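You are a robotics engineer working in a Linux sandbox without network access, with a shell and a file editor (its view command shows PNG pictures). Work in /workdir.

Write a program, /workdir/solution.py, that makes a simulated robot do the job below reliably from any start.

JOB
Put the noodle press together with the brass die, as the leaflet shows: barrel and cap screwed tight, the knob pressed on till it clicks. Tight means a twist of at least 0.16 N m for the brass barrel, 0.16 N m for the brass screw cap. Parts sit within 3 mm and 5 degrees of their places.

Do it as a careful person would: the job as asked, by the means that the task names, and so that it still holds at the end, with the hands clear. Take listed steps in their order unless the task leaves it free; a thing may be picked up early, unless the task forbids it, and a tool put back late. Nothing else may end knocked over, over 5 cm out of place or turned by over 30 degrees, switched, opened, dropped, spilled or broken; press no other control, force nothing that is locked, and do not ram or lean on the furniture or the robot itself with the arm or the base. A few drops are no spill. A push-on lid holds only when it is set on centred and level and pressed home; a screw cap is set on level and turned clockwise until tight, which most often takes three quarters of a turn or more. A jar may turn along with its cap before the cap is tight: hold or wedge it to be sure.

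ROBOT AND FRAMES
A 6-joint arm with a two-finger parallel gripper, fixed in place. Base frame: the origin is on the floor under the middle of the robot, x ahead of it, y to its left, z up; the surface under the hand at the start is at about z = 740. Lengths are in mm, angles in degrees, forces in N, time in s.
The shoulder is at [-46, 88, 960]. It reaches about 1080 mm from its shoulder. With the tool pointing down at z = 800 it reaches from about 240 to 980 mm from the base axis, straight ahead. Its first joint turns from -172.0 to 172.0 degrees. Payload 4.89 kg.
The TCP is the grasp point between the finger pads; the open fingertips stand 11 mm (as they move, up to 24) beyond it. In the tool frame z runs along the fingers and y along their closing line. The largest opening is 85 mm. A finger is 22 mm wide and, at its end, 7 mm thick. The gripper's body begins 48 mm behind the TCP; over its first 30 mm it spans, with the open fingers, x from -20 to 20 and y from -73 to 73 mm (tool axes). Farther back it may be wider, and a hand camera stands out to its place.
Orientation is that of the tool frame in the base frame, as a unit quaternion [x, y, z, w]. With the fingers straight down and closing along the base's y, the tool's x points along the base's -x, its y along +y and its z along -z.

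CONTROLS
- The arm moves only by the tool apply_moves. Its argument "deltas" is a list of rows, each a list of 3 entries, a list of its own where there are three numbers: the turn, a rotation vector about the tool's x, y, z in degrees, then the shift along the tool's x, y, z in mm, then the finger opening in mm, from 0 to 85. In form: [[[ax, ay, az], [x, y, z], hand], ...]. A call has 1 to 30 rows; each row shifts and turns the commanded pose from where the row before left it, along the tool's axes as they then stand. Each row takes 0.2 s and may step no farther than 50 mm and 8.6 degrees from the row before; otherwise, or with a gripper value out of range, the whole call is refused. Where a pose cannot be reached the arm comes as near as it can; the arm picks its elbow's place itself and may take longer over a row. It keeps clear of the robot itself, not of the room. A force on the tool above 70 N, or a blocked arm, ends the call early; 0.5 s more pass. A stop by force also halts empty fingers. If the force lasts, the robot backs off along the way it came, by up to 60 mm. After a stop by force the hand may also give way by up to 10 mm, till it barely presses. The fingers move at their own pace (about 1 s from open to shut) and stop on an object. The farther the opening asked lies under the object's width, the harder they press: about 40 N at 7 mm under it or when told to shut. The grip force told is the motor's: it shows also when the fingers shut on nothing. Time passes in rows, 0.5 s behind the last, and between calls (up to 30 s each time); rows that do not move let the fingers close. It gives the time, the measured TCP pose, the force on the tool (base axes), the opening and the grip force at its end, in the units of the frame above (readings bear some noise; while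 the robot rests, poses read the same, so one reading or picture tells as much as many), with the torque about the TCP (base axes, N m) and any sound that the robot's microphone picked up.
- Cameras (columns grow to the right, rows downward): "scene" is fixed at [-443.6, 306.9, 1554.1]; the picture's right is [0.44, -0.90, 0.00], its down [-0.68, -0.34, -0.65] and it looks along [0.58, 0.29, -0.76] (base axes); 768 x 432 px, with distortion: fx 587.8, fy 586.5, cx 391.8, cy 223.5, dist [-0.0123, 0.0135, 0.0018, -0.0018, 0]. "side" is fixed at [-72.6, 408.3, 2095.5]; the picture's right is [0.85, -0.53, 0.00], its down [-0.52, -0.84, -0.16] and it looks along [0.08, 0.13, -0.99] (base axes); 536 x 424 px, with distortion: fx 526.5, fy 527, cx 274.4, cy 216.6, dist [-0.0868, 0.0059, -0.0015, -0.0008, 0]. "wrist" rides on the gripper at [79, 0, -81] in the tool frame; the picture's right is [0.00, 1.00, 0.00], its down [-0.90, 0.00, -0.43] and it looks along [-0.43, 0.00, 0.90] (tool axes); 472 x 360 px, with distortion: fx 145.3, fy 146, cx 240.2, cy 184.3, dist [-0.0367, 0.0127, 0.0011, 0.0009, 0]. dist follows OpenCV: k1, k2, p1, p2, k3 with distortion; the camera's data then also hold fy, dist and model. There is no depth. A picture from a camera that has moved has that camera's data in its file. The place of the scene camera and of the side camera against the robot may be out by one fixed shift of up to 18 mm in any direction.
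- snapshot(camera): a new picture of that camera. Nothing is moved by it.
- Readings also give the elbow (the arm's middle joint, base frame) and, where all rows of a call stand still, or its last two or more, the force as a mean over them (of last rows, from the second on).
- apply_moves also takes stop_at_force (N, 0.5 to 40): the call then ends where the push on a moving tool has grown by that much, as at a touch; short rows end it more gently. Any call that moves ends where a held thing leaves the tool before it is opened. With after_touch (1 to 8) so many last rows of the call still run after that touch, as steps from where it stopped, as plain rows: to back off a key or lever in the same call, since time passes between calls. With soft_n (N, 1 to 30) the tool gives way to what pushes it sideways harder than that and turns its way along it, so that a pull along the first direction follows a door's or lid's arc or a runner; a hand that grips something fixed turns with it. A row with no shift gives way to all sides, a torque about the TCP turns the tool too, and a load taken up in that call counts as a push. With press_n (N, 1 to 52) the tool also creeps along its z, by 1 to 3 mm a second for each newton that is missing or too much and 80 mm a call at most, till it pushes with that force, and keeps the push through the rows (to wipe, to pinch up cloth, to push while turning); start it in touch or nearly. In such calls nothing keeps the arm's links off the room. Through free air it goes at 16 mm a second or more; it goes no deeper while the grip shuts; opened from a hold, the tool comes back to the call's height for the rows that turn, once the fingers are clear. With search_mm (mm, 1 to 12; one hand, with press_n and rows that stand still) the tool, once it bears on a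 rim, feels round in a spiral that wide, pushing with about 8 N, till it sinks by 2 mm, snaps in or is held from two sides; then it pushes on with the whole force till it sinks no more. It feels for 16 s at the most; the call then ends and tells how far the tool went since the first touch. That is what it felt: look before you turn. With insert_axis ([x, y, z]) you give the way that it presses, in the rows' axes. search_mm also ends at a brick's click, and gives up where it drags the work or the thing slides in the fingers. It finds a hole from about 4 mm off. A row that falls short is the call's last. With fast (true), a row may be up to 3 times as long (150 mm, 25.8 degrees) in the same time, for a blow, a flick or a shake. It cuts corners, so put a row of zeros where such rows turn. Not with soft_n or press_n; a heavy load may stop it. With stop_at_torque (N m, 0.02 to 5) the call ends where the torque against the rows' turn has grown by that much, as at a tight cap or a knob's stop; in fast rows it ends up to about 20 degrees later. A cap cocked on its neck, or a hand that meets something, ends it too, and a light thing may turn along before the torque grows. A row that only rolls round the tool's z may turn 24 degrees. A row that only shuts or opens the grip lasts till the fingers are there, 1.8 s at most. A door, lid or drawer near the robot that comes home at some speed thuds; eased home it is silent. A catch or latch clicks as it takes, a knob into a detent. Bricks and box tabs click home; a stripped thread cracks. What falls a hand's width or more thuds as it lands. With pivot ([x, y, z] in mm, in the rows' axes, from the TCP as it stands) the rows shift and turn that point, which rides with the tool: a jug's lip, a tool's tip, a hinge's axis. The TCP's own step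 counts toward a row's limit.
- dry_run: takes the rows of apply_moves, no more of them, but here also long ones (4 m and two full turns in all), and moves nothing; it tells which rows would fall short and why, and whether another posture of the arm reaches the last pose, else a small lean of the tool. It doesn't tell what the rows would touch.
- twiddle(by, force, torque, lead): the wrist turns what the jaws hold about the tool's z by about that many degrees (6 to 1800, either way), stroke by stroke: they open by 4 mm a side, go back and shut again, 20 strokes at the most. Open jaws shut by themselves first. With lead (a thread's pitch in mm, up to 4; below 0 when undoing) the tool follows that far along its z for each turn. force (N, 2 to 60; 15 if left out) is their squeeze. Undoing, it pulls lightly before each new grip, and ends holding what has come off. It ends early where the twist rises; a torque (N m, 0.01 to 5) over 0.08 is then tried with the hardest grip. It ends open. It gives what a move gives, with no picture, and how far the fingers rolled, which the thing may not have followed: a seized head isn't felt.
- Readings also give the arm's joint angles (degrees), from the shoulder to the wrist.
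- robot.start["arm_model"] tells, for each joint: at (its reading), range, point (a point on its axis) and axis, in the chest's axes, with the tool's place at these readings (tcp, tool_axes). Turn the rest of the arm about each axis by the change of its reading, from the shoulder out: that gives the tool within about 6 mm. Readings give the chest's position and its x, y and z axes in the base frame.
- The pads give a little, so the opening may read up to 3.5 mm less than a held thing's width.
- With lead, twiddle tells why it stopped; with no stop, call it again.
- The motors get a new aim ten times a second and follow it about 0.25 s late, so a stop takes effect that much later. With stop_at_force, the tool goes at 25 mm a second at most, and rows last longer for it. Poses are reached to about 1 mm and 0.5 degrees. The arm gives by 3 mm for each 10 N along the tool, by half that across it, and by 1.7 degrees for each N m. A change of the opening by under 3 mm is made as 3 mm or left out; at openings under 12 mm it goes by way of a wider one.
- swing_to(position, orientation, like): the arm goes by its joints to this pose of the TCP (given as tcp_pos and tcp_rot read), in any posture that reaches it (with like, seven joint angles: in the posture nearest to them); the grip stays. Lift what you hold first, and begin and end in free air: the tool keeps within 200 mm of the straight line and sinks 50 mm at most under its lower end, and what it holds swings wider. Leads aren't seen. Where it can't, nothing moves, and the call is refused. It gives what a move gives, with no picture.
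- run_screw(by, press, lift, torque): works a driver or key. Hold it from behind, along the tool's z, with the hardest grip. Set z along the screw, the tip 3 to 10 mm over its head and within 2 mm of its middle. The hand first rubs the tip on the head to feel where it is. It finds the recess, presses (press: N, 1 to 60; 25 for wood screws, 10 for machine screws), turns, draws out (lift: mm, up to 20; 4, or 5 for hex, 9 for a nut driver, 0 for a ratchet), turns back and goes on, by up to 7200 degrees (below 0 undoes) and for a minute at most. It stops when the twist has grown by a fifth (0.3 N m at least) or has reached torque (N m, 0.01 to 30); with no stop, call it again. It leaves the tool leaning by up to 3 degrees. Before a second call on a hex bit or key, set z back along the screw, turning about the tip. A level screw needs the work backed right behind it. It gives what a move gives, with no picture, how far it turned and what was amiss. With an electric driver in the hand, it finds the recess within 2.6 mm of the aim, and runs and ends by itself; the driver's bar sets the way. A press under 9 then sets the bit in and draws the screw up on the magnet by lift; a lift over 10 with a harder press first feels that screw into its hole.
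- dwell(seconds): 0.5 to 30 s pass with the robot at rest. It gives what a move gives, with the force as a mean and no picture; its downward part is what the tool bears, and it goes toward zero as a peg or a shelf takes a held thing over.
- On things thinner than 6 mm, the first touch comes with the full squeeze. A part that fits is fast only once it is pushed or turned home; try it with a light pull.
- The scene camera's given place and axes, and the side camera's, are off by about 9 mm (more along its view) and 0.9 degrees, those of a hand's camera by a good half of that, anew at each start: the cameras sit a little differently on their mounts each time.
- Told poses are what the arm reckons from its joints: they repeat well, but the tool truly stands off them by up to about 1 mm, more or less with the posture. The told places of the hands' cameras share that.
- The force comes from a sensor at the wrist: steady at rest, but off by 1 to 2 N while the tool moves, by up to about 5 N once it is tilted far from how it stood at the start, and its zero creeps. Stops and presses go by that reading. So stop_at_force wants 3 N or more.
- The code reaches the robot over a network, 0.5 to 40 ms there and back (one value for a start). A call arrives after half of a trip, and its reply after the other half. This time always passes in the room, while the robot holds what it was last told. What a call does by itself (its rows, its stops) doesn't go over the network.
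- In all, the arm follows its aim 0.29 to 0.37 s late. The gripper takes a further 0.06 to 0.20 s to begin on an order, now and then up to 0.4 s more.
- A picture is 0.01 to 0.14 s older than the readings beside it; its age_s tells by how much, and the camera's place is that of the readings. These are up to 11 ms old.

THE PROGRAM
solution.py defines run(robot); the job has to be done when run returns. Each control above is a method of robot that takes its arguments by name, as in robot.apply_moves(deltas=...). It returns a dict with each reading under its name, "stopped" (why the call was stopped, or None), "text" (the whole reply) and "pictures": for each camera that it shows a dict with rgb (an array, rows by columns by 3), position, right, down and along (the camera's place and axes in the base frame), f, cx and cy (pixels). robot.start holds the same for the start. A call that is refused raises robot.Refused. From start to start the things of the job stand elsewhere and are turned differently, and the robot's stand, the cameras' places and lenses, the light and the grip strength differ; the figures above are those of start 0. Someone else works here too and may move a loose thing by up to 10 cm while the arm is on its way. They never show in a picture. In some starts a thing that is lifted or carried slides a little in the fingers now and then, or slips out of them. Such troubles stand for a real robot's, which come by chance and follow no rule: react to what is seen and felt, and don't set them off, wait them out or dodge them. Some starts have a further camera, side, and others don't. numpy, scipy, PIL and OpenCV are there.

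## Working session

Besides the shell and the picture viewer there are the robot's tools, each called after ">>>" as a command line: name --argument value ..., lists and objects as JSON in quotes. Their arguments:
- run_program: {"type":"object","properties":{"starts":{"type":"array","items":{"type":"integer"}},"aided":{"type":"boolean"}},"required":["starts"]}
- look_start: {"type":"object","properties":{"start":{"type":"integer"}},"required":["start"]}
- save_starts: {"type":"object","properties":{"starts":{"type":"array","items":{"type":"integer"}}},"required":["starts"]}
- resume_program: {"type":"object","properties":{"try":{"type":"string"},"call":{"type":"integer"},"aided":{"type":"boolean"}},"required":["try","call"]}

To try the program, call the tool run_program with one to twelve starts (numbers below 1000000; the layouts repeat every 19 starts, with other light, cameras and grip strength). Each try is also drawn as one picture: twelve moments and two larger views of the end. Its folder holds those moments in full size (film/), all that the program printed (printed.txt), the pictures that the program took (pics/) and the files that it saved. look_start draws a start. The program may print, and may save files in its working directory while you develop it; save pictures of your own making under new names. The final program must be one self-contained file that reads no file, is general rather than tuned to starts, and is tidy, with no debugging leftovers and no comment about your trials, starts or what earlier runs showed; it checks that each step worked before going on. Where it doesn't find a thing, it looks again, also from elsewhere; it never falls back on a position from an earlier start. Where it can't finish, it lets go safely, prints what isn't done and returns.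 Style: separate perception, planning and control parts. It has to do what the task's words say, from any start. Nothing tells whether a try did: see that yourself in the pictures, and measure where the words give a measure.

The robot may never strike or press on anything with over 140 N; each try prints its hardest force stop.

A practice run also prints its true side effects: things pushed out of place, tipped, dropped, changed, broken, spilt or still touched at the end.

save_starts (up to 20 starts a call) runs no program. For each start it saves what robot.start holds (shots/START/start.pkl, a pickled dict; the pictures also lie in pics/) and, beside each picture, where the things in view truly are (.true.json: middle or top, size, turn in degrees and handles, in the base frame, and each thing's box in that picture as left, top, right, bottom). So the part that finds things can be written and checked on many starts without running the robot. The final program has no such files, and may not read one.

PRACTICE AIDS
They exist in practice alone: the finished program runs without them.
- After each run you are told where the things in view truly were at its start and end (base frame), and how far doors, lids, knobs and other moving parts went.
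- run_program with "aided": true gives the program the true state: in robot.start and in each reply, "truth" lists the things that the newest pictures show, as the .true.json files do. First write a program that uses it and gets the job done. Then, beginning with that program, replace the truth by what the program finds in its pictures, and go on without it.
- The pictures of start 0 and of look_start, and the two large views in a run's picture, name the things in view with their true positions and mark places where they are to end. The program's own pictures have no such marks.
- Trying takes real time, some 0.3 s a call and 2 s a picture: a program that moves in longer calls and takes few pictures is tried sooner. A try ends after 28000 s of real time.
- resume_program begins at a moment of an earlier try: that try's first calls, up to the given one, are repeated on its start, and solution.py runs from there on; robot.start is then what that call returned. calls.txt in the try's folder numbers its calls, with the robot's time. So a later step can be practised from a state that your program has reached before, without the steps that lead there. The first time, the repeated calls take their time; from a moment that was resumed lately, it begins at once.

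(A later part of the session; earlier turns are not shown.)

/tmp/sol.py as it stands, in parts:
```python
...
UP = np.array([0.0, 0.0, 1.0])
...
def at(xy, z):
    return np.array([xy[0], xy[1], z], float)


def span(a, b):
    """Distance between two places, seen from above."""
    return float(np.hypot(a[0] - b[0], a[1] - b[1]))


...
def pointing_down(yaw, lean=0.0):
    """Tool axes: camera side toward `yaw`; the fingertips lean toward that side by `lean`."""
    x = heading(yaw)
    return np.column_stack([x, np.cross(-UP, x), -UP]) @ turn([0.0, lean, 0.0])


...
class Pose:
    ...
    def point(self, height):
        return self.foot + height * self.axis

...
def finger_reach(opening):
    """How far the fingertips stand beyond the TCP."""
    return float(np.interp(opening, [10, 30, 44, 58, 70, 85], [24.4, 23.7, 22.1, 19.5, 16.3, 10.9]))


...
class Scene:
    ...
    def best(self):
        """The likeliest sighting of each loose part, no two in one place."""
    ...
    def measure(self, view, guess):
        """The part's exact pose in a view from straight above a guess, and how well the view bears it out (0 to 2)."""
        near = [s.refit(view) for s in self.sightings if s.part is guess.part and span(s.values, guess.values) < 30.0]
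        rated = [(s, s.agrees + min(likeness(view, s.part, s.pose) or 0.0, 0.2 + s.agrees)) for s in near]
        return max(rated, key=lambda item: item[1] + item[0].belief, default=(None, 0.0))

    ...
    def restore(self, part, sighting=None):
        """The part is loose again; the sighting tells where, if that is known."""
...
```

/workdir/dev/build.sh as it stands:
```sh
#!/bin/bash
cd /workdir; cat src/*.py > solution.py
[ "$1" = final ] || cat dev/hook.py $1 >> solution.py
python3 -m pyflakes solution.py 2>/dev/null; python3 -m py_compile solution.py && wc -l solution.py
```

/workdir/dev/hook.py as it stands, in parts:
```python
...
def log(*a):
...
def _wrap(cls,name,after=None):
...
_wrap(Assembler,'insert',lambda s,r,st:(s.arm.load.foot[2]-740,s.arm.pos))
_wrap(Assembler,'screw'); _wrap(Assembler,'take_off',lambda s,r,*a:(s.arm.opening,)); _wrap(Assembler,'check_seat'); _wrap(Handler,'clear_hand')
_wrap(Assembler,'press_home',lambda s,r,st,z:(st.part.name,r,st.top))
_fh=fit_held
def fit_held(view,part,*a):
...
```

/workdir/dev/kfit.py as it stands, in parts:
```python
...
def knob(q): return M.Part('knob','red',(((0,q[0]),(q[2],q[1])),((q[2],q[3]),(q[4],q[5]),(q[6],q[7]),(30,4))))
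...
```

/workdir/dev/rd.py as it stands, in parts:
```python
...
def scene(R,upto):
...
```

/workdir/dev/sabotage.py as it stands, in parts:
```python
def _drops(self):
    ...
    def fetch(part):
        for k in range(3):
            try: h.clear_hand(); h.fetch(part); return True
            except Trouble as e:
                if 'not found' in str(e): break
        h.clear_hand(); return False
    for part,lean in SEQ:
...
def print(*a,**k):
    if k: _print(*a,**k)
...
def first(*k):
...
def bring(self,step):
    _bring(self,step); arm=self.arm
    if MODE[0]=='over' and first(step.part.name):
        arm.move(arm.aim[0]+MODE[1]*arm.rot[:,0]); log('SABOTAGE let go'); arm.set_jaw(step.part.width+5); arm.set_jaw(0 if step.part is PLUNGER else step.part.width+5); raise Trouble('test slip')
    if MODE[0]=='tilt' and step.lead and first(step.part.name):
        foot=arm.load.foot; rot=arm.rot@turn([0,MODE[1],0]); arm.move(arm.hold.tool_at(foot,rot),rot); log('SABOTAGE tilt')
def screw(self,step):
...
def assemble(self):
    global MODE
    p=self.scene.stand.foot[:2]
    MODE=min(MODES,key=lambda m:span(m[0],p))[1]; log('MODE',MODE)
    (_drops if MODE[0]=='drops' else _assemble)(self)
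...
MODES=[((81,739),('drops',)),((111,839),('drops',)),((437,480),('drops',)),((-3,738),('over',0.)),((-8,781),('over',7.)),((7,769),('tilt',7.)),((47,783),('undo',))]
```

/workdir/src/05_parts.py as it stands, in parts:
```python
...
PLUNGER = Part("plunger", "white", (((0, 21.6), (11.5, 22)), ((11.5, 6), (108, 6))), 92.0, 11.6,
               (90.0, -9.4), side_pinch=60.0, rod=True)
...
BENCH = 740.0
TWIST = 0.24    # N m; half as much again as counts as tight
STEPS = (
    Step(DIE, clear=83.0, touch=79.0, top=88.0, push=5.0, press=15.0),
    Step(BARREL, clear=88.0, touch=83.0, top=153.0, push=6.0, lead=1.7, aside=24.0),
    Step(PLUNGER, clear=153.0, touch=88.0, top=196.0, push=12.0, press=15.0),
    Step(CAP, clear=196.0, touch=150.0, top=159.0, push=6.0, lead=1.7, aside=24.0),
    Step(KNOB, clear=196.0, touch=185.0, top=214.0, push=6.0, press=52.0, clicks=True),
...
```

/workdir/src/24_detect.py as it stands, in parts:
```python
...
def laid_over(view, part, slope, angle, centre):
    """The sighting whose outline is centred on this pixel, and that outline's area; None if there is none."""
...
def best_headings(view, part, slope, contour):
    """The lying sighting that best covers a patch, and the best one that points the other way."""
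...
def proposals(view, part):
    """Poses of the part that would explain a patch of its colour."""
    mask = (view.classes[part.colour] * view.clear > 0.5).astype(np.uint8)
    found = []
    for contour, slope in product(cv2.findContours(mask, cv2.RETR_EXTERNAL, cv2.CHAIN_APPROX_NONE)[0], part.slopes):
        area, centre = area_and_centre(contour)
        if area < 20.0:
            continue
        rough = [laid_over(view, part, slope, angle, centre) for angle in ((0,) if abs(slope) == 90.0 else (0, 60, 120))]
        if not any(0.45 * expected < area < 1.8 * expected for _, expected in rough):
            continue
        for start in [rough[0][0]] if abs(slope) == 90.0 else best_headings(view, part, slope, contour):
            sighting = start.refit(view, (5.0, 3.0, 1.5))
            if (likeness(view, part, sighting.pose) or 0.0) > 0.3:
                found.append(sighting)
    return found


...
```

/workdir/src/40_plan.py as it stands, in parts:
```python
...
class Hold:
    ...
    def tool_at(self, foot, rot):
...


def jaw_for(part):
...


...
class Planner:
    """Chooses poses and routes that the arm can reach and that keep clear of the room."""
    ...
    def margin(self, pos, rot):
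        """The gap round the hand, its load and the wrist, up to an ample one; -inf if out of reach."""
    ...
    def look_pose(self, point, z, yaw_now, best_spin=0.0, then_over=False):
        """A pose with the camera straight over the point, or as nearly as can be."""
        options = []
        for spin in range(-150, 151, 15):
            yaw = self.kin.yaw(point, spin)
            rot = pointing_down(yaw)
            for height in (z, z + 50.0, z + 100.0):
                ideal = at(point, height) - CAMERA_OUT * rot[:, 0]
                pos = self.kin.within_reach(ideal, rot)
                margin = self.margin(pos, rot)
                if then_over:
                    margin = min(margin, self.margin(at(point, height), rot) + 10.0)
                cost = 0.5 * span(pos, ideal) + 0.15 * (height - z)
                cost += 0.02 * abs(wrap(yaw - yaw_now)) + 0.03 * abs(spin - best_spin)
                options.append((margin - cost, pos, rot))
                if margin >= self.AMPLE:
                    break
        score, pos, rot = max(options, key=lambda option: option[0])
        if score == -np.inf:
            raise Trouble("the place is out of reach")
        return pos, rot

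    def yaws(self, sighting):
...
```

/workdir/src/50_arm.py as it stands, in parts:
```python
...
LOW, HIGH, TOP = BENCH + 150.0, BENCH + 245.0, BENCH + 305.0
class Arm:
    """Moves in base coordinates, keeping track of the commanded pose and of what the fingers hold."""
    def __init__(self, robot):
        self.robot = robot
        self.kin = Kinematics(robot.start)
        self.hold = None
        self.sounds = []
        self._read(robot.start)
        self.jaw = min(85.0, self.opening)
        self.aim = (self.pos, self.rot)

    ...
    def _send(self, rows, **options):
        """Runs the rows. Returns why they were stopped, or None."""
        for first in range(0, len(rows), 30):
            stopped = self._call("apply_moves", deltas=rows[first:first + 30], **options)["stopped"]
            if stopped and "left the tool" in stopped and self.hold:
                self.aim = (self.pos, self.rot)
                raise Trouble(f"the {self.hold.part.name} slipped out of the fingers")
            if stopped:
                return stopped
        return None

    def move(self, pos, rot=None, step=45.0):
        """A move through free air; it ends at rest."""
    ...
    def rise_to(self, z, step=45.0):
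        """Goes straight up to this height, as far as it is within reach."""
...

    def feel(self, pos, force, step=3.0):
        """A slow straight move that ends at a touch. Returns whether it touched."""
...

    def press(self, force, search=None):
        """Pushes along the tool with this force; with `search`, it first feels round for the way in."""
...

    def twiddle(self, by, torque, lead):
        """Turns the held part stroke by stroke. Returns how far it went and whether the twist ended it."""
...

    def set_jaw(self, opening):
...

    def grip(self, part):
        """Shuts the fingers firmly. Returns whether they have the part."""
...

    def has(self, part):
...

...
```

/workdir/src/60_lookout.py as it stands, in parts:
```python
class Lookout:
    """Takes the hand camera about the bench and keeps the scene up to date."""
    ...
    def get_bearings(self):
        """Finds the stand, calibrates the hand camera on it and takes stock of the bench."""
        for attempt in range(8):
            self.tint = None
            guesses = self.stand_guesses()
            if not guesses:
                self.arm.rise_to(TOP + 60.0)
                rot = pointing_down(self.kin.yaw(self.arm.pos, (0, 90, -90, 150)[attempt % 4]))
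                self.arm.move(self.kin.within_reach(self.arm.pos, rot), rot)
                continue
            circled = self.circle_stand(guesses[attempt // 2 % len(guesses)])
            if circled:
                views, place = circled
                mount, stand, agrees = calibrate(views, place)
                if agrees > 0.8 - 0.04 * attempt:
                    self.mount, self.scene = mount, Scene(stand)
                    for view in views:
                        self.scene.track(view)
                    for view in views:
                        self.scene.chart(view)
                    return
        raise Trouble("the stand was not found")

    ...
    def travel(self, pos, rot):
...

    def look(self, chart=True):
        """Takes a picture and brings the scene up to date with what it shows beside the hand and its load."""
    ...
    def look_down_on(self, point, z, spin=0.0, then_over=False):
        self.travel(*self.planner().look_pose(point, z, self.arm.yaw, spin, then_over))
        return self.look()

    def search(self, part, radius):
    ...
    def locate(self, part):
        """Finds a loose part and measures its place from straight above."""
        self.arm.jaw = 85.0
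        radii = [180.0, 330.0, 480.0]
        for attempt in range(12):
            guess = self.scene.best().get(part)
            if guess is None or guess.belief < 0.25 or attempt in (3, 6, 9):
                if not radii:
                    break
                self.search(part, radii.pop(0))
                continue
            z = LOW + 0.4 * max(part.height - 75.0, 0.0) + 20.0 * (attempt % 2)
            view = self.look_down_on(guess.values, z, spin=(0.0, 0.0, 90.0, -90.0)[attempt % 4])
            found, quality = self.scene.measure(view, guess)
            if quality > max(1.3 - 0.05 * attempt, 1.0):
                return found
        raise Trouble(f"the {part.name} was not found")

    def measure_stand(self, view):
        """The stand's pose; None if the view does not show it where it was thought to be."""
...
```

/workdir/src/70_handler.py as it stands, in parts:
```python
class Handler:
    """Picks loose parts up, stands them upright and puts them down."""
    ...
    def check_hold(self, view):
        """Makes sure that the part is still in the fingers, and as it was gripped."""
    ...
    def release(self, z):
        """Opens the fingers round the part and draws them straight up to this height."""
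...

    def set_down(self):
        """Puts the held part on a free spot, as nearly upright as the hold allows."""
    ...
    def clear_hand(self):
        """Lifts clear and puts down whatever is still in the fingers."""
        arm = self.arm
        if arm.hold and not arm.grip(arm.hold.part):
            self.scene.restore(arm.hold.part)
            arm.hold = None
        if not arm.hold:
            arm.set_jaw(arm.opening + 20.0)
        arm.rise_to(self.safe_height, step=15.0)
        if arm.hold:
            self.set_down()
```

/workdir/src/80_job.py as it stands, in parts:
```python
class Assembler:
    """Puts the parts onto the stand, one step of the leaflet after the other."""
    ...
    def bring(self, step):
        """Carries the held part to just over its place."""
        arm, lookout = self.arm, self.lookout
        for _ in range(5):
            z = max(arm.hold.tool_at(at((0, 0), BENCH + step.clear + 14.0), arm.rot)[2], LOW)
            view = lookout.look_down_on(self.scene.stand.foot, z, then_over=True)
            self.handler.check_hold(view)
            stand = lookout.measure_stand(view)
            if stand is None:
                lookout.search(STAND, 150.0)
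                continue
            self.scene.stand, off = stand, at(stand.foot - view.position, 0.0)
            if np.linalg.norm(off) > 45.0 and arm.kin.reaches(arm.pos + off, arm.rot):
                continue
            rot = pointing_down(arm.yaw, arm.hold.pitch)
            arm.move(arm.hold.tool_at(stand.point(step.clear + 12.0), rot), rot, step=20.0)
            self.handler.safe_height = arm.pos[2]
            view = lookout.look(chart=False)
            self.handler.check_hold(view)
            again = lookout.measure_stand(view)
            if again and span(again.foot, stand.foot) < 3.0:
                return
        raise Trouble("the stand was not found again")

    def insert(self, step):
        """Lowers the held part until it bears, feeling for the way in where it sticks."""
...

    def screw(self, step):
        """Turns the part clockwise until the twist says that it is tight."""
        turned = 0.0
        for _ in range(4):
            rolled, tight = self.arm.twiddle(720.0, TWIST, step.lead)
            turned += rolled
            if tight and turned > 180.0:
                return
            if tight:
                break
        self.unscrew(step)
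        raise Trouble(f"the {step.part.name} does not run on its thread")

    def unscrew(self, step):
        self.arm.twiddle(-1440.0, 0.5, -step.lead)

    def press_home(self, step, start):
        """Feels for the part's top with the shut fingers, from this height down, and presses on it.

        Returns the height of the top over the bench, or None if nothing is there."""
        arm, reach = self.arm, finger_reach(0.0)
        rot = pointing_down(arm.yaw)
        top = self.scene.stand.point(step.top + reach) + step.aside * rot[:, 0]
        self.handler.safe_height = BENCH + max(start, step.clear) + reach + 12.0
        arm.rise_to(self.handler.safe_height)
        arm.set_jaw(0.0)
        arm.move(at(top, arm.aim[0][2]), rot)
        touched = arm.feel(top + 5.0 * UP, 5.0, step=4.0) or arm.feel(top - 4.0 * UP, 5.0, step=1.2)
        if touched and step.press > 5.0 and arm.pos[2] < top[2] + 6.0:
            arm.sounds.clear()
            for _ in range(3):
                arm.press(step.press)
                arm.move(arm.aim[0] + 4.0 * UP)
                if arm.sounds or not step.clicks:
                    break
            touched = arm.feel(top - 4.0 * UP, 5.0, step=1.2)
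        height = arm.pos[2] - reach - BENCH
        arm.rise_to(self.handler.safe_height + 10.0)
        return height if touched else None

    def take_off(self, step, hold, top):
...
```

View /workdir/runs/018_start42/film.png

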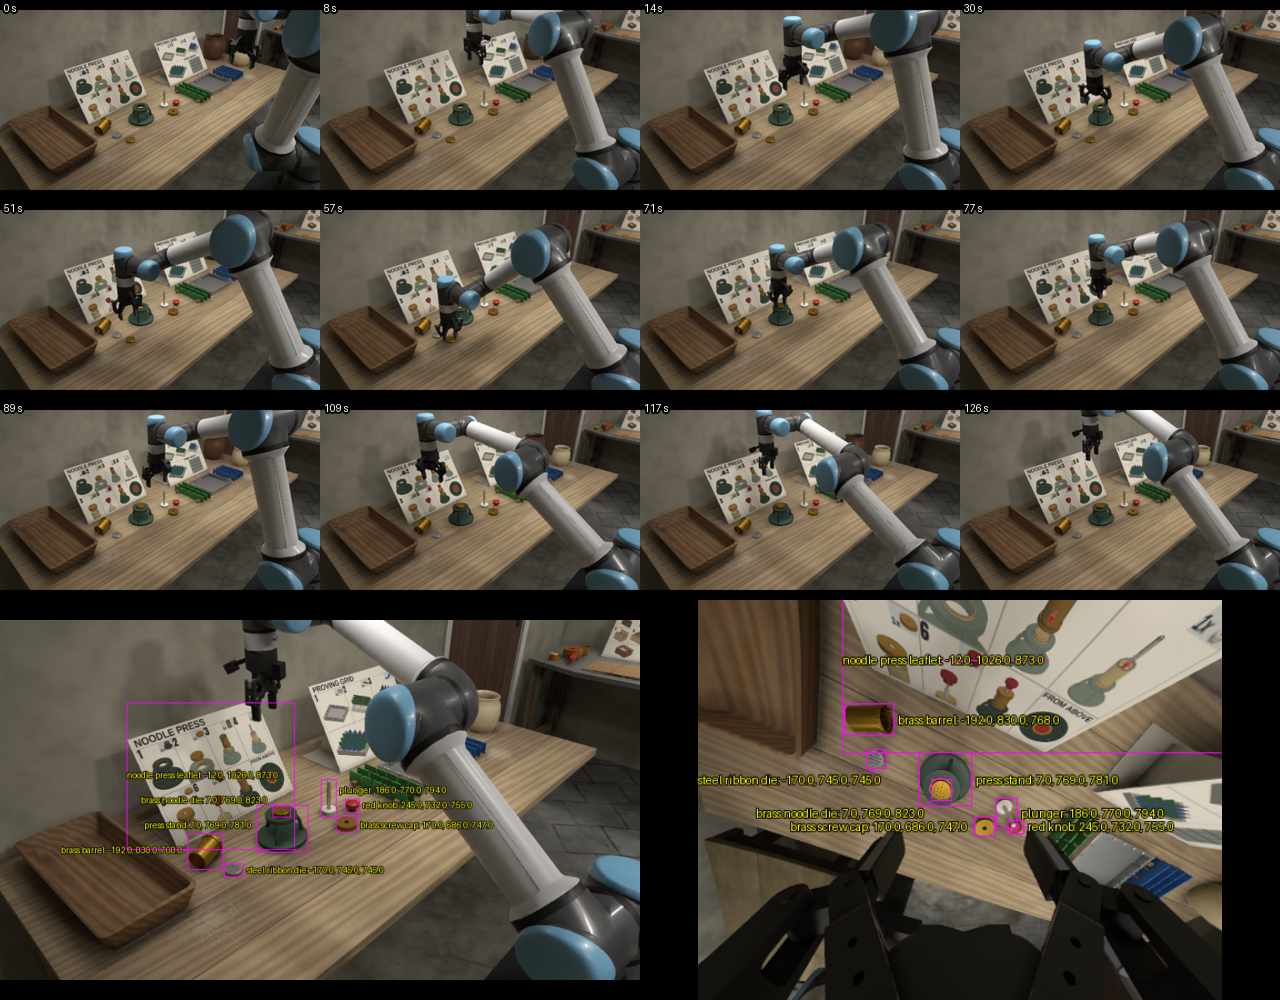

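```bash
cd /workdir && python3 - <<'EOF'
import re
def sub(path, old, new):
    s=open(path).read(); assert s.count(old)==1,(path,old,s.count(old)); open(path,'w').write(s.replace(old,new))

open('src/00_head.py','w').write('''"""Puts the noodle press together as its leaflet shows: brass die, barrel, plunger, screw cap, knob.

Perception fits solids of revolution to the pictures of the hand camera, which it first calibrates on the
stand. Planning picks grasps and routes that the arm can reach and that keep clear of all that stands on the
bench. Control carries the steps out and checks each one by sight and touch before it goes on.
"""

import re
from copy import copy
from dataclasses import dataclass, replace
from itertools import product

import cv2
import numpy as np
from scipy import ndimage
from scipy.optimize import least_squares
from scipy.spatial.transform import Rotation


class Trouble(Exception):
    """A step did not work out, and may be tried again."""


class DeadEnd(Exception):
    """Trying again would not help, or would do harm."""


''')

sub('src/40_plan.py','''            for height in (z, z + 50.0, z + 100.0):''','''            for height in z + np.array([0.0, 50.0, 100.0, 150.0]):''')
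sub('src/40_plan.py','''        score, pos, rot = max(options, key=lambda option: option[0])
        if score == -np.inf:
            raise Trouble("the place is out of reach")
        return pos, rot
''','''        return max(options, key=lambda option: option[0])[1:]
''')

sub('src/50_arm.py','''        self.sounds = []
        self._read''','''        self.sounds, self.bumps = [], 0
        self._read''')
sub('src/50_arm.py','''                raise Trouble(f"the {self.hold.part.name} slipped out of the fingers")
            if stopped:
''','''                raise Trouble(f"the {self.hold.part.name} slipped out of the fingers")
            if stopped and "passed its limit" in stopped:
                self.bumps += 1
            if stopped:
''')

sub('src/60_lookout.py','''        self.travel(*self.planner().look_pose(point, z, self.arm.yaw, spin, then_over))
        return self.look()
''','''        """A view from over the point; None if the hand has no room there."""
        planner = self.planner()
        pos, rot = planner.look_pose(point, z, self.arm.yaw, spin, then_over)
        if planner.margin(pos, rot) < 0.0:
            return None
        self.travel(pos, rot)
        return self.look()
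''')
sub('src/60_lookout.py','''        radii = [180.0, 330.0, 480.0]
        for attempt in range(12):
            guess = self.scene.best().get(part)
            if guess is None or guess.belief < 0.25 or attempt in (3, 6, 9):
''','''        radii = [180.0, 330.0, 480.0, 120.0, 260.0, 400.0]
        for attempt in range(1, 28):
            guess = self.scene.best().get(part)
            if guess is None or guess.belief < 0.25 or attempt % 4 == 0:
''')
sub('src/60_lookout.py','''            z = LOW + 0.4 * max(part.height - 75.0, 0.0) + 20.0 * (attempt % 2)
            view = self.look_down_on(guess.values, z, spin=(0.0, 0.0, 90.0, -90.0)[attempt % 4])
            found, quality = self.scene.measure(view, guess)
            if quality > max(1.3 - 0.05 * attempt, 1.0):
                return found
        raise Trouble(f"the {part.name} was not found")
''','''            z = LOW + 0.4 * max(part.height - 75.0, 0.0) + (20.0 if attempt % 2 == 0 else 0.0)
            view = self.look_down_on(guess.values, z, spin=(0.0, 0.0, 0.0, 90.0, -90.0)[attempt % 5])
            if view is None:
                guess.belief = 0.0
                continue
            found, quality = self.scene.measure(view, guess)
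            if quality > max(1.35 - 0.05 * attempt, 1.0):
                return found
        raise DeadEnd(f"the {part.name} was not found")
''')
sub('src/60_lookout.py','raise Trouble("the stand was not found")','raise DeadEnd("the stand was not found")')

sub('src/70_handler.py','''        if not arm.hold:
            arm.set_jaw(arm.opening + 20.0)
        arm.rise_to(self.safe_height, step=15.0)
        if arm.hold:
            self.set_down()
''','''        if not arm.hold:
            arm.set_jaw(arm.opening + 20.0)
        elif arm.pos[2] < self.safe_height - 3.0:
            self.ease_free()
        arm.rise_to(self.safe_height, step=15.0)
        if arm.hold:
            self.set_down()

    def ease_free(self):
        """Pulls the held part up lightly; if it is fast to something, the fingers leave it there."""
        arm, part, origin = self.arm, self.arm.hold.part, self.arm.aim[0]
        if arm.feel(origin + 14.0 * UP, 6.0, step=1.5):
            arm.feel(origin, 12.0, step=1.5)
            self.release(self.safe_height + 30.0)
            raise DeadEnd(f"the {part.name} is stuck")

    def let_go_below(self):
        """Lowers the held part straight down until it bears, and leaves it there."""
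        arm, z = self.arm, self.arm.pos[2]
        arm.feel(at(arm.aim[0], BENCH + 10.0), 4.0)
        self.release(z)
''')

s=open('src/80_job.py').read()
a=s.index('    def screw(self, step):'); 
s=s[:a]+'''    def screw(self, step):
        """Turns the part clockwise until the twist says that it is tight."""
        turned = 0.0
        for _ in range(4):
            rolled, tight = self.arm.twiddle(720.0, TWIST, step.lead)
            turned += rolled
            if tight and turned > 180.0:
                return
            if tight:
                break
        self.unscrew(step)
        raise Trouble(f"the {step.part.name} does not run on its thread")

    def unscrew(self, step):
        """Turns the part back until the fingers are left holding it."""
        for _ in range(4):
            self.arm.twiddle(-720.0, 2.0 * TWIST, -step.lead)
            if self.arm.has(step.part):
                return

    def fasten(self, step):
        """Screws the inserted part tight if it has a thread, and lets go of it."""
        if step.lead:
            self.screw(step)
        self.handler.release(self.handler.safe_height + 30.0)

    def press_home(self, step, start):
        """Feels for the part's top with the shut fingers, from this height down, and presses on it.

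        Returns the height of the top over the bench, or None if the part is not there."""
        arm, reach = self.arm, finger_reach(0.0)
        rot = pointing_down(arm.yaw)
        top = self.scene.stand.point(step.top + reach) + step.aside * rot[:, 0]
        self.handler.safe_height = BENCH + max(start, step.clear) + reach + 12.0
        arm.rise_to(self.handler.safe_height)
        arm.set_jaw(0.0)
        arm.move(at(top, arm.aim[0][2]), rot)
        touched = arm.feel(top + 5.0 * UP, 5.0, step=4.0) or arm.feel(top - 9.0 * UP, 5.0, step=1.2)
        if touched and step.press > 5.0 and -3.0 < arm.pos[2] - top[2] < 6.0:
            arm.sounds.clear()
            for _ in range(3):
                arm.press(step.press)
                arm.move(arm.aim[0] + 4.0 * UP)
                if arm.sounds or not step.clicks:
                    break
            touched = arm.feel(top - 9.0 * UP, 5.0, step=1.2)
        height = arm.pos[2] - reach - BENCH
        arm.rise_to(self.handler.safe_height + 10.0)
        return height if touched and height > step.top - 3.0 else None

    def grip_again(self, step, hold, top):
        """Takes a part that sits on the press with its top at this height, as it was held before."""
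        arm, part = self.arm, step.part
        rot = pointing_down(arm.yaw, hold.pitch)
        pos = hold.tool_at(self.scene.stand.point(top - part.height), rot)
        arm.jaw = jaw_for(part)
        arm.move(at(pos, arm.aim[0][2]), rot)
        self.handler.safe_height = max(arm.pos[2], hold.tool_at(self.scene.stand.point(step.clear + 14.0), rot)[2])
        if arm.feel(pos, 7.0) or not arm.grip(part):
            raise DeadEnd(f"the {part.name} sits askew on the press")
        arm.hold = hold

    def check_seat(self, step, hold, start):
        """Presses the part home and measures how it sits. One that sits high is screwed on further, or taken off."""
        for screw_on in (step.lead > 0.0, False):
            top = self.press_home(step, start)
            if top is None:
                self.scene.restore(step.part)
                raise Trouble(f"the {step.part.name} is not on the press")
            if top < step.top + (0.8 if step.clicks and not self.arm.sounds else 2.2):
                return
            self.grip_again(step, hold, top)
            if not screw_on:
                break
            self.fasten(step)
        if step.lead:
            self.unscrew(step)
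        raise Trouble(f"the {step.part.name} is not home")

    def install(self, step):
        """Fetches a part, fits it and checks it. One that is lost over the press may have fallen into its place."""
        arm = self.arm
        self.handler.fetch(step.part)
        hold, highest = arm.hold, step.top
        try:
            self.bring(step)
            self.insert(step)
        except Trouble:
            if arm.has(step.part) or span(arm.pos, self.scene.stand.foot) > 40.0:
                raise
            arm.hold, highest = None, step.clear + step.part.height
        else:
            self.fasten(step)
        self.check_seat(step, hold, highest)
        self.scene.mounted.append(step)

    def assemble(self):
        for step in STEPS:
            for _ in range(10):
                try:
                    self.handler.clear_hand()
                    self.install(step)
                    break
                except Trouble as trouble:
                    if self.arm.bumps > 1:
                        raise DeadEnd("something is in the arm's way") from trouble
                    print(f"Trying again: {trouble}.")
            else:
                raise DeadEnd(f"the {step.part.name} could not be fitted")

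    def leave(self):
        """Ends with an empty hand, well clear of the bench."""
        try:
            if self.arm.bumps < 2:
                self.handler.clear_hand()
        except (Trouble, DeadEnd) as trouble:
            print(f"While clearing the hand: {trouble}.")
        try:
            if self.arm.hold:
                self.handler.let_go_below()
            self.arm.rise_to(TOP + 30.0)
        except Trouble as trouble:
            print(f"While drawing back: {trouble}.")


def run(robot):
    lookout = Lookout(Arm(robot), robot.start["pictures"])
    try:
        lookout.get_bearings()
        assembler = Assembler(Handler(lookout))
        try:
            assembler.assemble()
        finally:
            assembler.leave()
    except Exception as error:
        done = lookout.scene.mounted if lookout.scene else []
        print(f"Stopped: {error}. Not fitted: {', '.join(step.part.name for step in STEPS if step not in done)}.")
    else:
        print("The noodle press is put together.")
'''
open('src/80_job.py','w').write(s)
sub('src/80_job.py','''            self.handler.check_hold(view)
            stand = lookout.measure_stand(view)
            if stand is None:
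''','''            if view:
                self.handler.check_hold(view)
            stand = view and lookout.measure_stand(view)
            if stand is None:
''')
sub('dev/hook.py',"_wrap(Assembler,'take_off',","_wrap(Assembler,'grip_again',")
sub('dev/hook.py',"""        except Trouble as e:
            if not hasattr(e,'told'): log('/'.join(_ctx),f'#{_R[0].n} p{len(_D)-1}','TROUBLE',e); e.told=1
""","""        except Exception as e:
            if not hasattr(e,'told'):
                log('/'.join(_ctx),f'#{_R[0].n} p{len(_D)-1}','TROUBLE',type(e).__name__,e); e.told=1
                if not isinstance(e,(Trouble,DeadEnd)): traceback.print_exc(file=_LOG); print('CRASH')
""")
sub('dev/hook.py',"_fh=fit_held","""_wrap(Assembler,'assemble'); _wrap(Assembler,'leave')
_lp=Planner.look_pose
def look_pose(s,point,z,*a):
    pos,rot=_lp(s,point,z,*a); m=s.margin(pos,rot)
    if m<12 or pos[2]>z+1: log('   look_pose',np.array(point),z,pos,'margin',m)
    return pos,rot
Planner.look_pose=look_pose
_gr=Planner.grasp
def grasp(s,*a):
    g=_gr(s,*a)
    if g.margin<8 or g.roll or (g.lean and a[0].slope==90): log('   grasp margin',g.margin,'lean',g.lean,'roll',g.roll)
    return g
Planner.grasp=grasp
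_fh=fit_held""")
EOF
grep -n "def _drops" dev/sabotage.py; dev/build.sh dev/sabotage.py; awk 'length>120{print FILENAME": "FNR": "length}' src/*.py
```

```text
3:def _drops(self):
1745 solution.py
src/24_detect.py: 137: 121
```

```bash
cd /workdir && python3 - <<'EOF'
s=open('dev/sabotage.py').read()
s=s.replace("MODE=min(MODES,key=lambda m:span(m[0],p))[1]; log('MODE',MODE)","MODE=next((m[1] for m in MODES if span(m[0],p)<4),('none',)); log('MODE',MODE)")
s=s[:s.index('MODES=[')]+"MODES=[((-3,738),('over',0.)),((-8,781),('over',7.)),((7,769),('tilt',7.)),((47,783),('undo',))]\n"
s=s.replace("if MODE[0]=='over' and first(step.part.name):","if MODE[0]=='over' and not (MODE[1] and step.part is PLUNGER) and first(step.part.name):")
open('dev/sabotage.py','w').write(s)
s=open('src/24_detect.py').read()
s=s.replace("""        rough = [laid_over(view, part, slope, angle, centre) for angle in ((0,) if abs(slope) == 90.0 else (0, 60, 120))]
""","""        lying = abs(slope) != 90.0
        rough = [laid_over(view, part, slope, angle, centre) for angle in ((0, 60, 120) if lying else (0,))]
""").replace("for start in [rough[0][0]] if abs(slope) == 90.0 else best_headings(view, part, slope, contour):","for start in best_headings(view, part, slope, contour) if lying else [rough[0][0]]:")
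open('src/24_detect.py','w').write(s)
EOF
dev/build.sh dev/sabotage.py
```

```text
1746 solution.py
```

>>> run_program --starts '[39,42,43,51,54,55,56,57,59,60,63,64]' --aided true

```text
start 39: the program ran to its end; ended at 1039 s after 427 calls; force stops 0; side effects: none; picture: runs/019_start39/film.png
truly, at the start (base frame, mm): press stand middle [-8.0, 781.0, 781.0], turned 12.0 degrees; brass noodle die middle [126.0, 673.0, 745.0], turned -88.0 degrees; plunger middle [297.0, 678.0, 794.0], turned 6.0 degrees; brass barrel middle [-78.0, 572.0, 768.0], turned -103.0 degrees; brass screw cap middle [130.0, 582.0, 747.0], turned -56.0 degrees; red knob middle [320.0, 830.0, 755.0], turned -144.0 degrees; steel ribbon die middle [-170.0, 745.0, 745.0], turned 0.0 degrees
truly, at the end (base frame, mm): press stand middle [-8.0, 781.0, 781.0], turned 3.0 degrees; brass noodle die middle [-8.0, 781.0, 823.0], turned -84.0 degrees; plunger middle [-8.0, 782.0, 882.0], turned 1.0 degrees; brass barrel middle [-8.0, 781.0, 856.0], turned 68.0 degrees; brass screw cap middle [-8.0, 781.0, 892.0], turned -113.0 degrees; red knob middle [-8.0, 782.0, 939.0], turned -161.0 degrees; noodle press leaflet middle [44.0, 1051.0, 873.0], turned -6.0 degrees; steel ribbon die middle [-170.0, 745.0, 745.0], turned 0.0 degrees

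start 42: the program ran to its end; ended at 532 s after 179 calls; force stops 0; side effects: none; picture: runs/019_start42/film.png
truly, at the start (base frame, mm): press stand middle [7.0, 769.0, 781.0], turned 5.0 degrees; brass noodle die middle [-147.0, 670.0, 745.0], turned -30.0 degrees; plunger middle [186.0, 770.0, 794.0], turned -179.0 degrees; brass barrel middle [-192.0, 830.0, 768.0], turned -156.0 degrees; brass screw cap middle [170.0, 686.0, 747.0], turned 151.0 degrees; red knob middle [245.0, 732.0, 755.0], turned 89.0 degrees
truly, at the end (base frame, mm): press stand middle [-25.0, 777.0, 781.0], turned -35.0 degrees; brass noodle die middle [-25.0, 776.0, 823.0], turned -61.0 degrees; plunger middle [186.0, 770.0, 794.0], turned -179.0 degrees; brass barrel middle [-25.0, 777.0, 856.0], turned -93.0 degrees; brass screw cap middle [170.0, 686.0, 747.0], turned 151.0 degrees; red knob middle [245.0, 732.0, 755.0], turned 89.0 degrees; noodle press leaflet middle [-12.0, 1026.0, 873.0], turned 3.0 degrees; steel ribbon die middle [-170.0, 745.0, 745.0], turned 0.0 degrees

start 43: the program ran to its end; ended at 1360 s after 264 calls; force stops 0; side effects: none; picture: runs/019_start43/film.png
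truly, at the start (base frame, mm): press stand middle [47.0, 783.0, 781.0], turned 7.0 degrees; brass noodle die middle [-132.0, 890.0, 745.0], turned -90.0 degrees; plunger middle [66.0, 595.0, 794.0], turned -150.0 degrees; brass barrel middle [-94.0, 661.0, 768.0], turned 129.0 degrees; brass screw cap middle [268.0, 852.0, 747.0], turned 119.0 degrees; red knob middle [168.0, 686.0, 755.0], turned -116.0 degrees; long green strip middle [418.0, 740.0, 764.0], turned 90.0 degrees; long green strip middle [454.0, 740.0, 764.0], turned 90.0 degrees; long green strip middle [490.0, 740.0, 764.0], turned 90.0 degrees
truly, at the end (base frame, mm): press stand middle [47.0, 783.0, 781.0], turned -2.0 degrees; brass noodle die middle [47.0, 783.0, 823.0], turned 129.0 degrees; plunger middle [47.0, 784.0, 891.0], turned 1.0 degrees; brass barrel middle [47.0, 783.0, 860.0], turned -35.0 degrees; brass screw cap middle [47.0, 783.0, 901.0], turned 160.0 degrees; red knob middle [168.0, 686.0, 755.0], turned -116.0 degrees; noodle press leaflet middle [48.0, 1057.0, 873.0], turned -3.0 degrees; steel ribbon die middle [-120.0, 745.0, 745.0], turned 0.0 degrees

start 51: the program ran to its end; ended at 735 s after 302 calls; force stops 0; side effects: none; picture: runs/019_start51/film.png
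truly, at the start (base frame, mm): press stand middle [-3.0, 738.0, 781.0], turned -68.0 degrees; brass noodle die middle [-177.0, 827.0, 745.0], turned 68.0 degrees; plunger middle [173.0, 661.0, 794.0], turned 119.0 degrees; brass barrel middle [-10.0, 560.0, 768.0], turned 149.0 degrees; brass screw cap middle [172.0, 833.0, 747.0], turned -9.0 degrees; red knob middle [-154.0, 568.0, 755.0], turned -28.0 degrees; steel ribbon die middle [-220.0, 695.0, 745.0], turned 0.0 degrees
truly, at the end (base frame, mm): press stand middle [-2.0, 737.0, 781.0], turned -82.0 degrees; brass noodle die middle [-2.0, 737.0, 823.0], turned -28.0 degrees; plunger middle [-2.0, 738.0, 882.0], turned 78.0 degrees; brass barrel middle [-2.0, 737.0, 856.0], turned -149.0 degrees; brass screw cap middle [-2.0, 737.0, 892.0], turned -36.0 degrees; red knob middle [-2.0, 738.0, 939.0], turned -50.0 degrees; noodle press leaflet middle [-7.0, 1010.0, 873.0], turned -6.0 degrees; steel ribbon die middle [-220.0, 695.0, 745.0], turned 0.0 degrees; long green strip middle [318.0, 690.0, 764.0], turned 90.0 degrees

start 54: the program ran to its end; ended at 541 s after 221 calls; force stops 0; side effects: none; picture: runs/019_start54/film.png
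truly, at the start (base frame, mm): press stand middle [98.0, 664.0, 781.0], turned -158.0 degrees; brass noodle die middle [-129.0, 861.0, 745.0], turned -164.0 degrees; plunger middle [275.0, 762.0, 794.0], turned -54.0 degrees; brass barrel middle [58.0, 822.0, 768.0], turned -93.0 degrees; brass screw cap middle [165.0, 800.0, 747.0], turned 88.0 degrees; red knob middle [328.0, 690.0, 755.0], turned 158.0 degrees; steel ribbon die middle [-120.0, 695.0, 745.0], turned 0.0 degrees; long green strip middle [418.0, 690.0, 764.0], turned 90.0 degrees
truly, at the end (base frame, mm): press stand middle [98.0, 664.0, 781.0], turned -159.0 degrees; brass noodle die middle [98.0, 664.0, 823.0], turned 86.0 degrees; plunger middle [396.0, 666.0, 754.0], turned -168.0 degrees; brass barrel middle [98.0, 664.0, 856.0], turned 154.0 degrees; brass screw cap middle [165.0, 800.0, 747.0], turned 88.0 degrees; red knob middle [328.0, 690.0, 755.0], turned 158.0 degrees; long green strip middle [418.0, 687.0, 764.0], turned 90.0 degrees; long green strip middle [454.0, 690.0, 764.0], turned 90.0 degrees; long green strip middle [490.0, 690.0, 764.0], turned 90.0 degrees; slotted pan middle [650.0, 690.0, 754.0], turned 0.0 degrees

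start 55: the program ran to its end; ended at 628 s after 236 calls; force stops 0; side effects: none; picture: runs/019_start55/film.png
truly, at the start (base frame, mm): press stand middle [194.0, 678.0, 781.0], turned 96.0 degrees; brass noodle die middle [-15.0, 719.0, 745.0], turned 95.0 degrees; plunger middle [38.0, 455.0, 794.0], turned 123.0 degrees; brass barrel middle [-148.0, 757.0, 768.0], turned 87.0 degrees; brass screw cap middle [127.0, 469.0, 747.0], turned 150.0 degrees; red knob middle [361.0, 644.0, 755.0], turned 95.0 degrees; long green strip middle [418.0, 640.0, 764.0], turned 90.0 degrees; steel ribbon die middle [-120.0, 645.0, 745.0], turned 0.0 degrees; long green strip middle [454.0, 640.0, 764.0], turned 90.0 degrees; noodle press leaflet middle [124.0, 927.0, 873.0], turned -10.0 degrees
truly, at the end (base frame, mm): press stand middle [194.0, 678.0, 781.0], turned 91.0 degrees; brass noodle die middle [194.0, 678.0, 823.0], turned 72.0 degrees; plunger middle [194.0, 679.0, 882.0], turned 68.0 degrees; brass barrel middle [194.0, 678.0, 856.0], turned -72.0 degrees; brass screw cap middle [194.0, 678.0, 892.0], turned 155.0 degrees; red knob middle [194.0, 679.0, 939.0], turned 139.0 degrees; noodle press leaflet middle [124.0, 927.0, 873.0], turned -10.0 degrees; long green strip middle [418.0, 640.0, 764.0], turned 90.0 degrees; long green strip middle [454.0, 640.0, 764.0], turned 90.0 degrees; long green strip middle [490.0, 640.0, 764.0], turned 90.0 degrees

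start 56: the program ran to its end; ended at 533 s after 185 calls; force stops 0; side effects: none; picture: runs/019_start56/film.png
truly, at the start (base frame, mm): press stand middle [616.0, 131.0, 781.0], turned -74.0 degrees; brass noodle die middle [563.0, 293.0, 745.0], turned -173.0 degrees; plunger middle [727.0, -23.0, 794.0], turned -33.0 degrees; brass barrel middle [772.0, 228.0, 768.0], turned 131.0 degrees; brass screw cap middle [759.0, 96.0, 747.0], turned -44.0 degrees; red knob middle [588.0, -11.0, 755.0], turned -130.0 degrees; steel ribbon die middle [695.0, 320.0, 745.0], turned -90.0 degrees
truly, at the end (base frame, mm): press stand middle [616.0, 131.0, 781.0], turned -75.0 degrees; brass noodle die middle [617.0, 131.0, 823.0], turned 169.0 degrees; plunger middle [617.0, 131.0, 882.0], turned -25.0 degrees; brass barrel middle [616.0, 131.0, 856.0], turned 166.0 degrees; brass screw cap middle [616.0, 131.0, 892.0], turned -49.0 degrees; red knob middle [617.0, 131.0, 939.0], turned -115.0 degrees; steel ribbon die middle [695.0, 320.0, 745.0], turned -90.0 degrees; noodle press leaflet middle [964.0, 117.0, 873.0], turned -87.0 degrees

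start 57: the program ran to its end; ended at 594 s after 209 calls; force stops 0; side effects: none; picture: runs/019_start57/film.png
truly, at the start (base frame, mm): press stand middle [8.0, 659.0, 781.0], turned 98.0 degrees; brass noodle die middle [-111.0, 538.0, 745.0], turned 77.0 degrees; plunger middle [154.0, 582.0, 794.0], turned 55.0 degrees; brass barrel middle [-186.0, 743.0, 768.0], turned -98.0 degrees; brass screw cap middle [18.0, 487.0, 747.0], turned 57.0 degrees; red knob middle [282.0, 558.0, 755.0], turned -11.0 degrees; steel ribbon die middle [-170.0, 645.0, 745.0], turned 0.0 degrees
truly, at the end (base frame, mm): press stand middle [8.0, 659.0, 781.0], turned 95.0 degrees; brass noodle die middle [8.0, 659.0, 823.0], turned 62.0 degrees; plunger middle [8.0, 659.0, 882.0], turned 67.0 degrees; brass barrel middle [8.0, 659.0, 856.0], turned -55.0 degrees; brass screw cap middle [8.0, 659.0, 892.0], turned 58.0 degrees; red knob middle [8.0, 659.0, 939.0], turned 26.0 degrees; noodle press leaflet middle [112.0, 891.0, 873.0], turned -2.0 degrees; steel ribbon die middle [-170.0, 645.0, 745.0], turned 0.0 degrees

start 59: the program ran to its end; ended at 517 s after 171 calls; force stops 0; side effects: none; picture: runs/019_start59/film.png
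truly, at the start (base frame, mm): press stand middle [522.0, 544.0, 781.0], turned -152.0 degrees; brass noodle die middle [501.0, 869.0, 745.0], turned -8.0 degrees; plunger middle [728.0, 470.0, 794.0], turned 45.0 degrees; brass barrel middle [556.0, 707.0, 777.0], turned -29.0 degrees; brass screw cap middle [375.0, 649.0, 747.0], turned -54.0 degrees; red knob middle [591.0, 382.0, 755.0], turned -178.0 degrees
truly, at the end (base frame, mm): press stand middle [522.0, 544.0, 781.0], turned -158.0 degrees; brass noodle die middle [522.0, 544.0, 823.0], turned 140.0 degrees; plunger middle [522.0, 544.0, 882.0], turned 56.0 degrees; brass barrel middle [522.0, 544.0, 856.0], turned 22.0 degrees; brass screw cap middle [522.0, 544.0, 892.0], turned 167.0 degrees; red knob middle [522.0, 544.0, 939.0], turned -164.0 degrees; steel ribbon die middle [406.0, 718.0, 745.0], turned -45.0 degrees; noodle press leaflet middle [786.0, 746.0, 873.0], turned -56.0 degrees

start 60: the program ran to its end; ended at 462 s after 156 calls; force stops 0; side effects: none; picture: runs/019_start60/film.png
truly, at the start (base frame, mm): press stand middle [823.0, 182.0, 781.0], turned -2.0 degrees; brass noodle die middle [621.0, 255.0, 745.0], turned 171.0 degrees; plunger middle [711.0, 3.0, 794.0], turned -171.0 degrees; brass barrel middle [699.0, 245.0, 777.0], turned -15.0 degrees; brass screw cap middle [886.0, 36.0, 747.0], turned -155.0 degrees; red knob middle [958.0, 120.0, 755.0], turned -40.0 degrees; steel ribbon die middle [630.0, 145.0, 745.0], turned 0.0 degrees
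truly, at the end (base frame, mm): press stand middle [823.0, 182.0, 781.0], turned -11.0 degrees; brass noodle die middle [822.0, 182.0, 823.0], turned 129.0 degrees; plunger middle [823.0, 182.0, 882.0], turned 173.0 degrees; brass barrel middle [823.0, 182.0, 856.0], turned -176.0 degrees; brass screw cap middle [823.0, 182.0, 892.0], turned -130.0 degrees; red knob middle [823.0, 182.0, 939.0], turned 54.0 degrees; noodle press leaflet middle [844.0, 439.0, 873.0], turned -9.0 degrees; steel ribbon die middle [630.0, 145.0, 745.0], turned 0.0 degrees

start 63: the program ran to its end; ended at 585 s after 217 calls; force stops 0; side effects: none; picture: runs/019_start63/film.png
truly, at the start (base frame, mm): press stand middle [490.0, 516.0, 781.0], turned -41.0 degrees; brass noodle die middle [409.0, 366.0, 745.0], turned 161.0 degrees; plunger middle [345.0, 432.0, 794.0], turned -82.0 degrees; brass barrel middle [418.0, 711.0, 768.0], turned -140.0 degrees; brass screw cap middle [527.0, 285.0, 747.0], turned 24.0 degrees; red knob middle [732.0, 316.0, 755.0], turned 80.0 degrees; long green strip middle [748.0, 228.0, 764.0], turned 45.0 degrees; long green strip middle [774.0, 202.0, 764.0], turned 45.0 degrees; long green strip middle [799.0, 177.0, 764.0], turned 45.0 degrees
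truly, at the end (base frame, mm): press stand middle [490.0, 516.0, 781.0], turned -46.0 degrees; brass noodle die middle [490.0, 516.0, 823.0], turned 174.0 degrees; plunger middle [490.0, 516.0, 882.0], turned -85.0 degrees; brass barrel middle [490.0, 516.0, 856.0], turned 47.0 degrees; brass screw cap middle [490.0, 516.0, 892.0], turned 51.0 degrees; red knob middle [490.0, 516.0, 939.0], turned 154.0 degrees; steel ribbon die middle [371.0, 612.0, 745.0], turned -45.0 degrees; noodle press leaflet middle [755.0, 617.0, 873.0], turned -33.0 degrees

start 64: the program ran to its end; ended at 504 s after 169 calls; force stops 0; side effects: none; picture: runs/019_start64/film.png
truly, at the start (base frame, mm): press stand middle [82.0, 742.0, 781.0], turned -23.0 degrees; brass noodle die middle [11.0, 531.0, 745.0], turned -21.0 degrees; plunger middle [248.0, 741.0, 794.0], turned -52.0 degrees; brass barrel middle [109.0, 570.0, 768.0], turned -135.0 degrees; brass screw cap middle [295.0, 545.0, 747.0], turned -80.0 degrees; red knob middle [235.0, 653.0, 755.0], turned -26.0 degrees; long green strip middle [418.0, 690.0, 764.0], turned 90.0 degrees; long green strip middle [454.0, 690.0, 764.0], turned 90.0 degrees; long green strip middle [490.0, 690.0, 764.0], turned 90.0 degrees
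truly, at the end (base frame, mm): press stand middle [83.0, 742.0, 781.0], turned -27.0 degrees; brass noodle die middle [83.0, 742.0, 823.0], turned -7.0 degrees; plunger middle [83.0, 743.0, 882.0], turned -45.0 degrees; brass barrel middle [83.0, 742.0, 856.0], turned 66.0 degrees; brass screw cap middle [83.0, 742.0, 892.0], turned -56.0 degrees; red knob middle [83.0, 743.0, 939.0], turned -12.0 degrees; noodle press leaflet middle [210.0, 969.0, 873.0], turned 1.0 degrees; steel ribbon die middle [-120.0, 695.0, 745.0], turned 0.0 degrees
```

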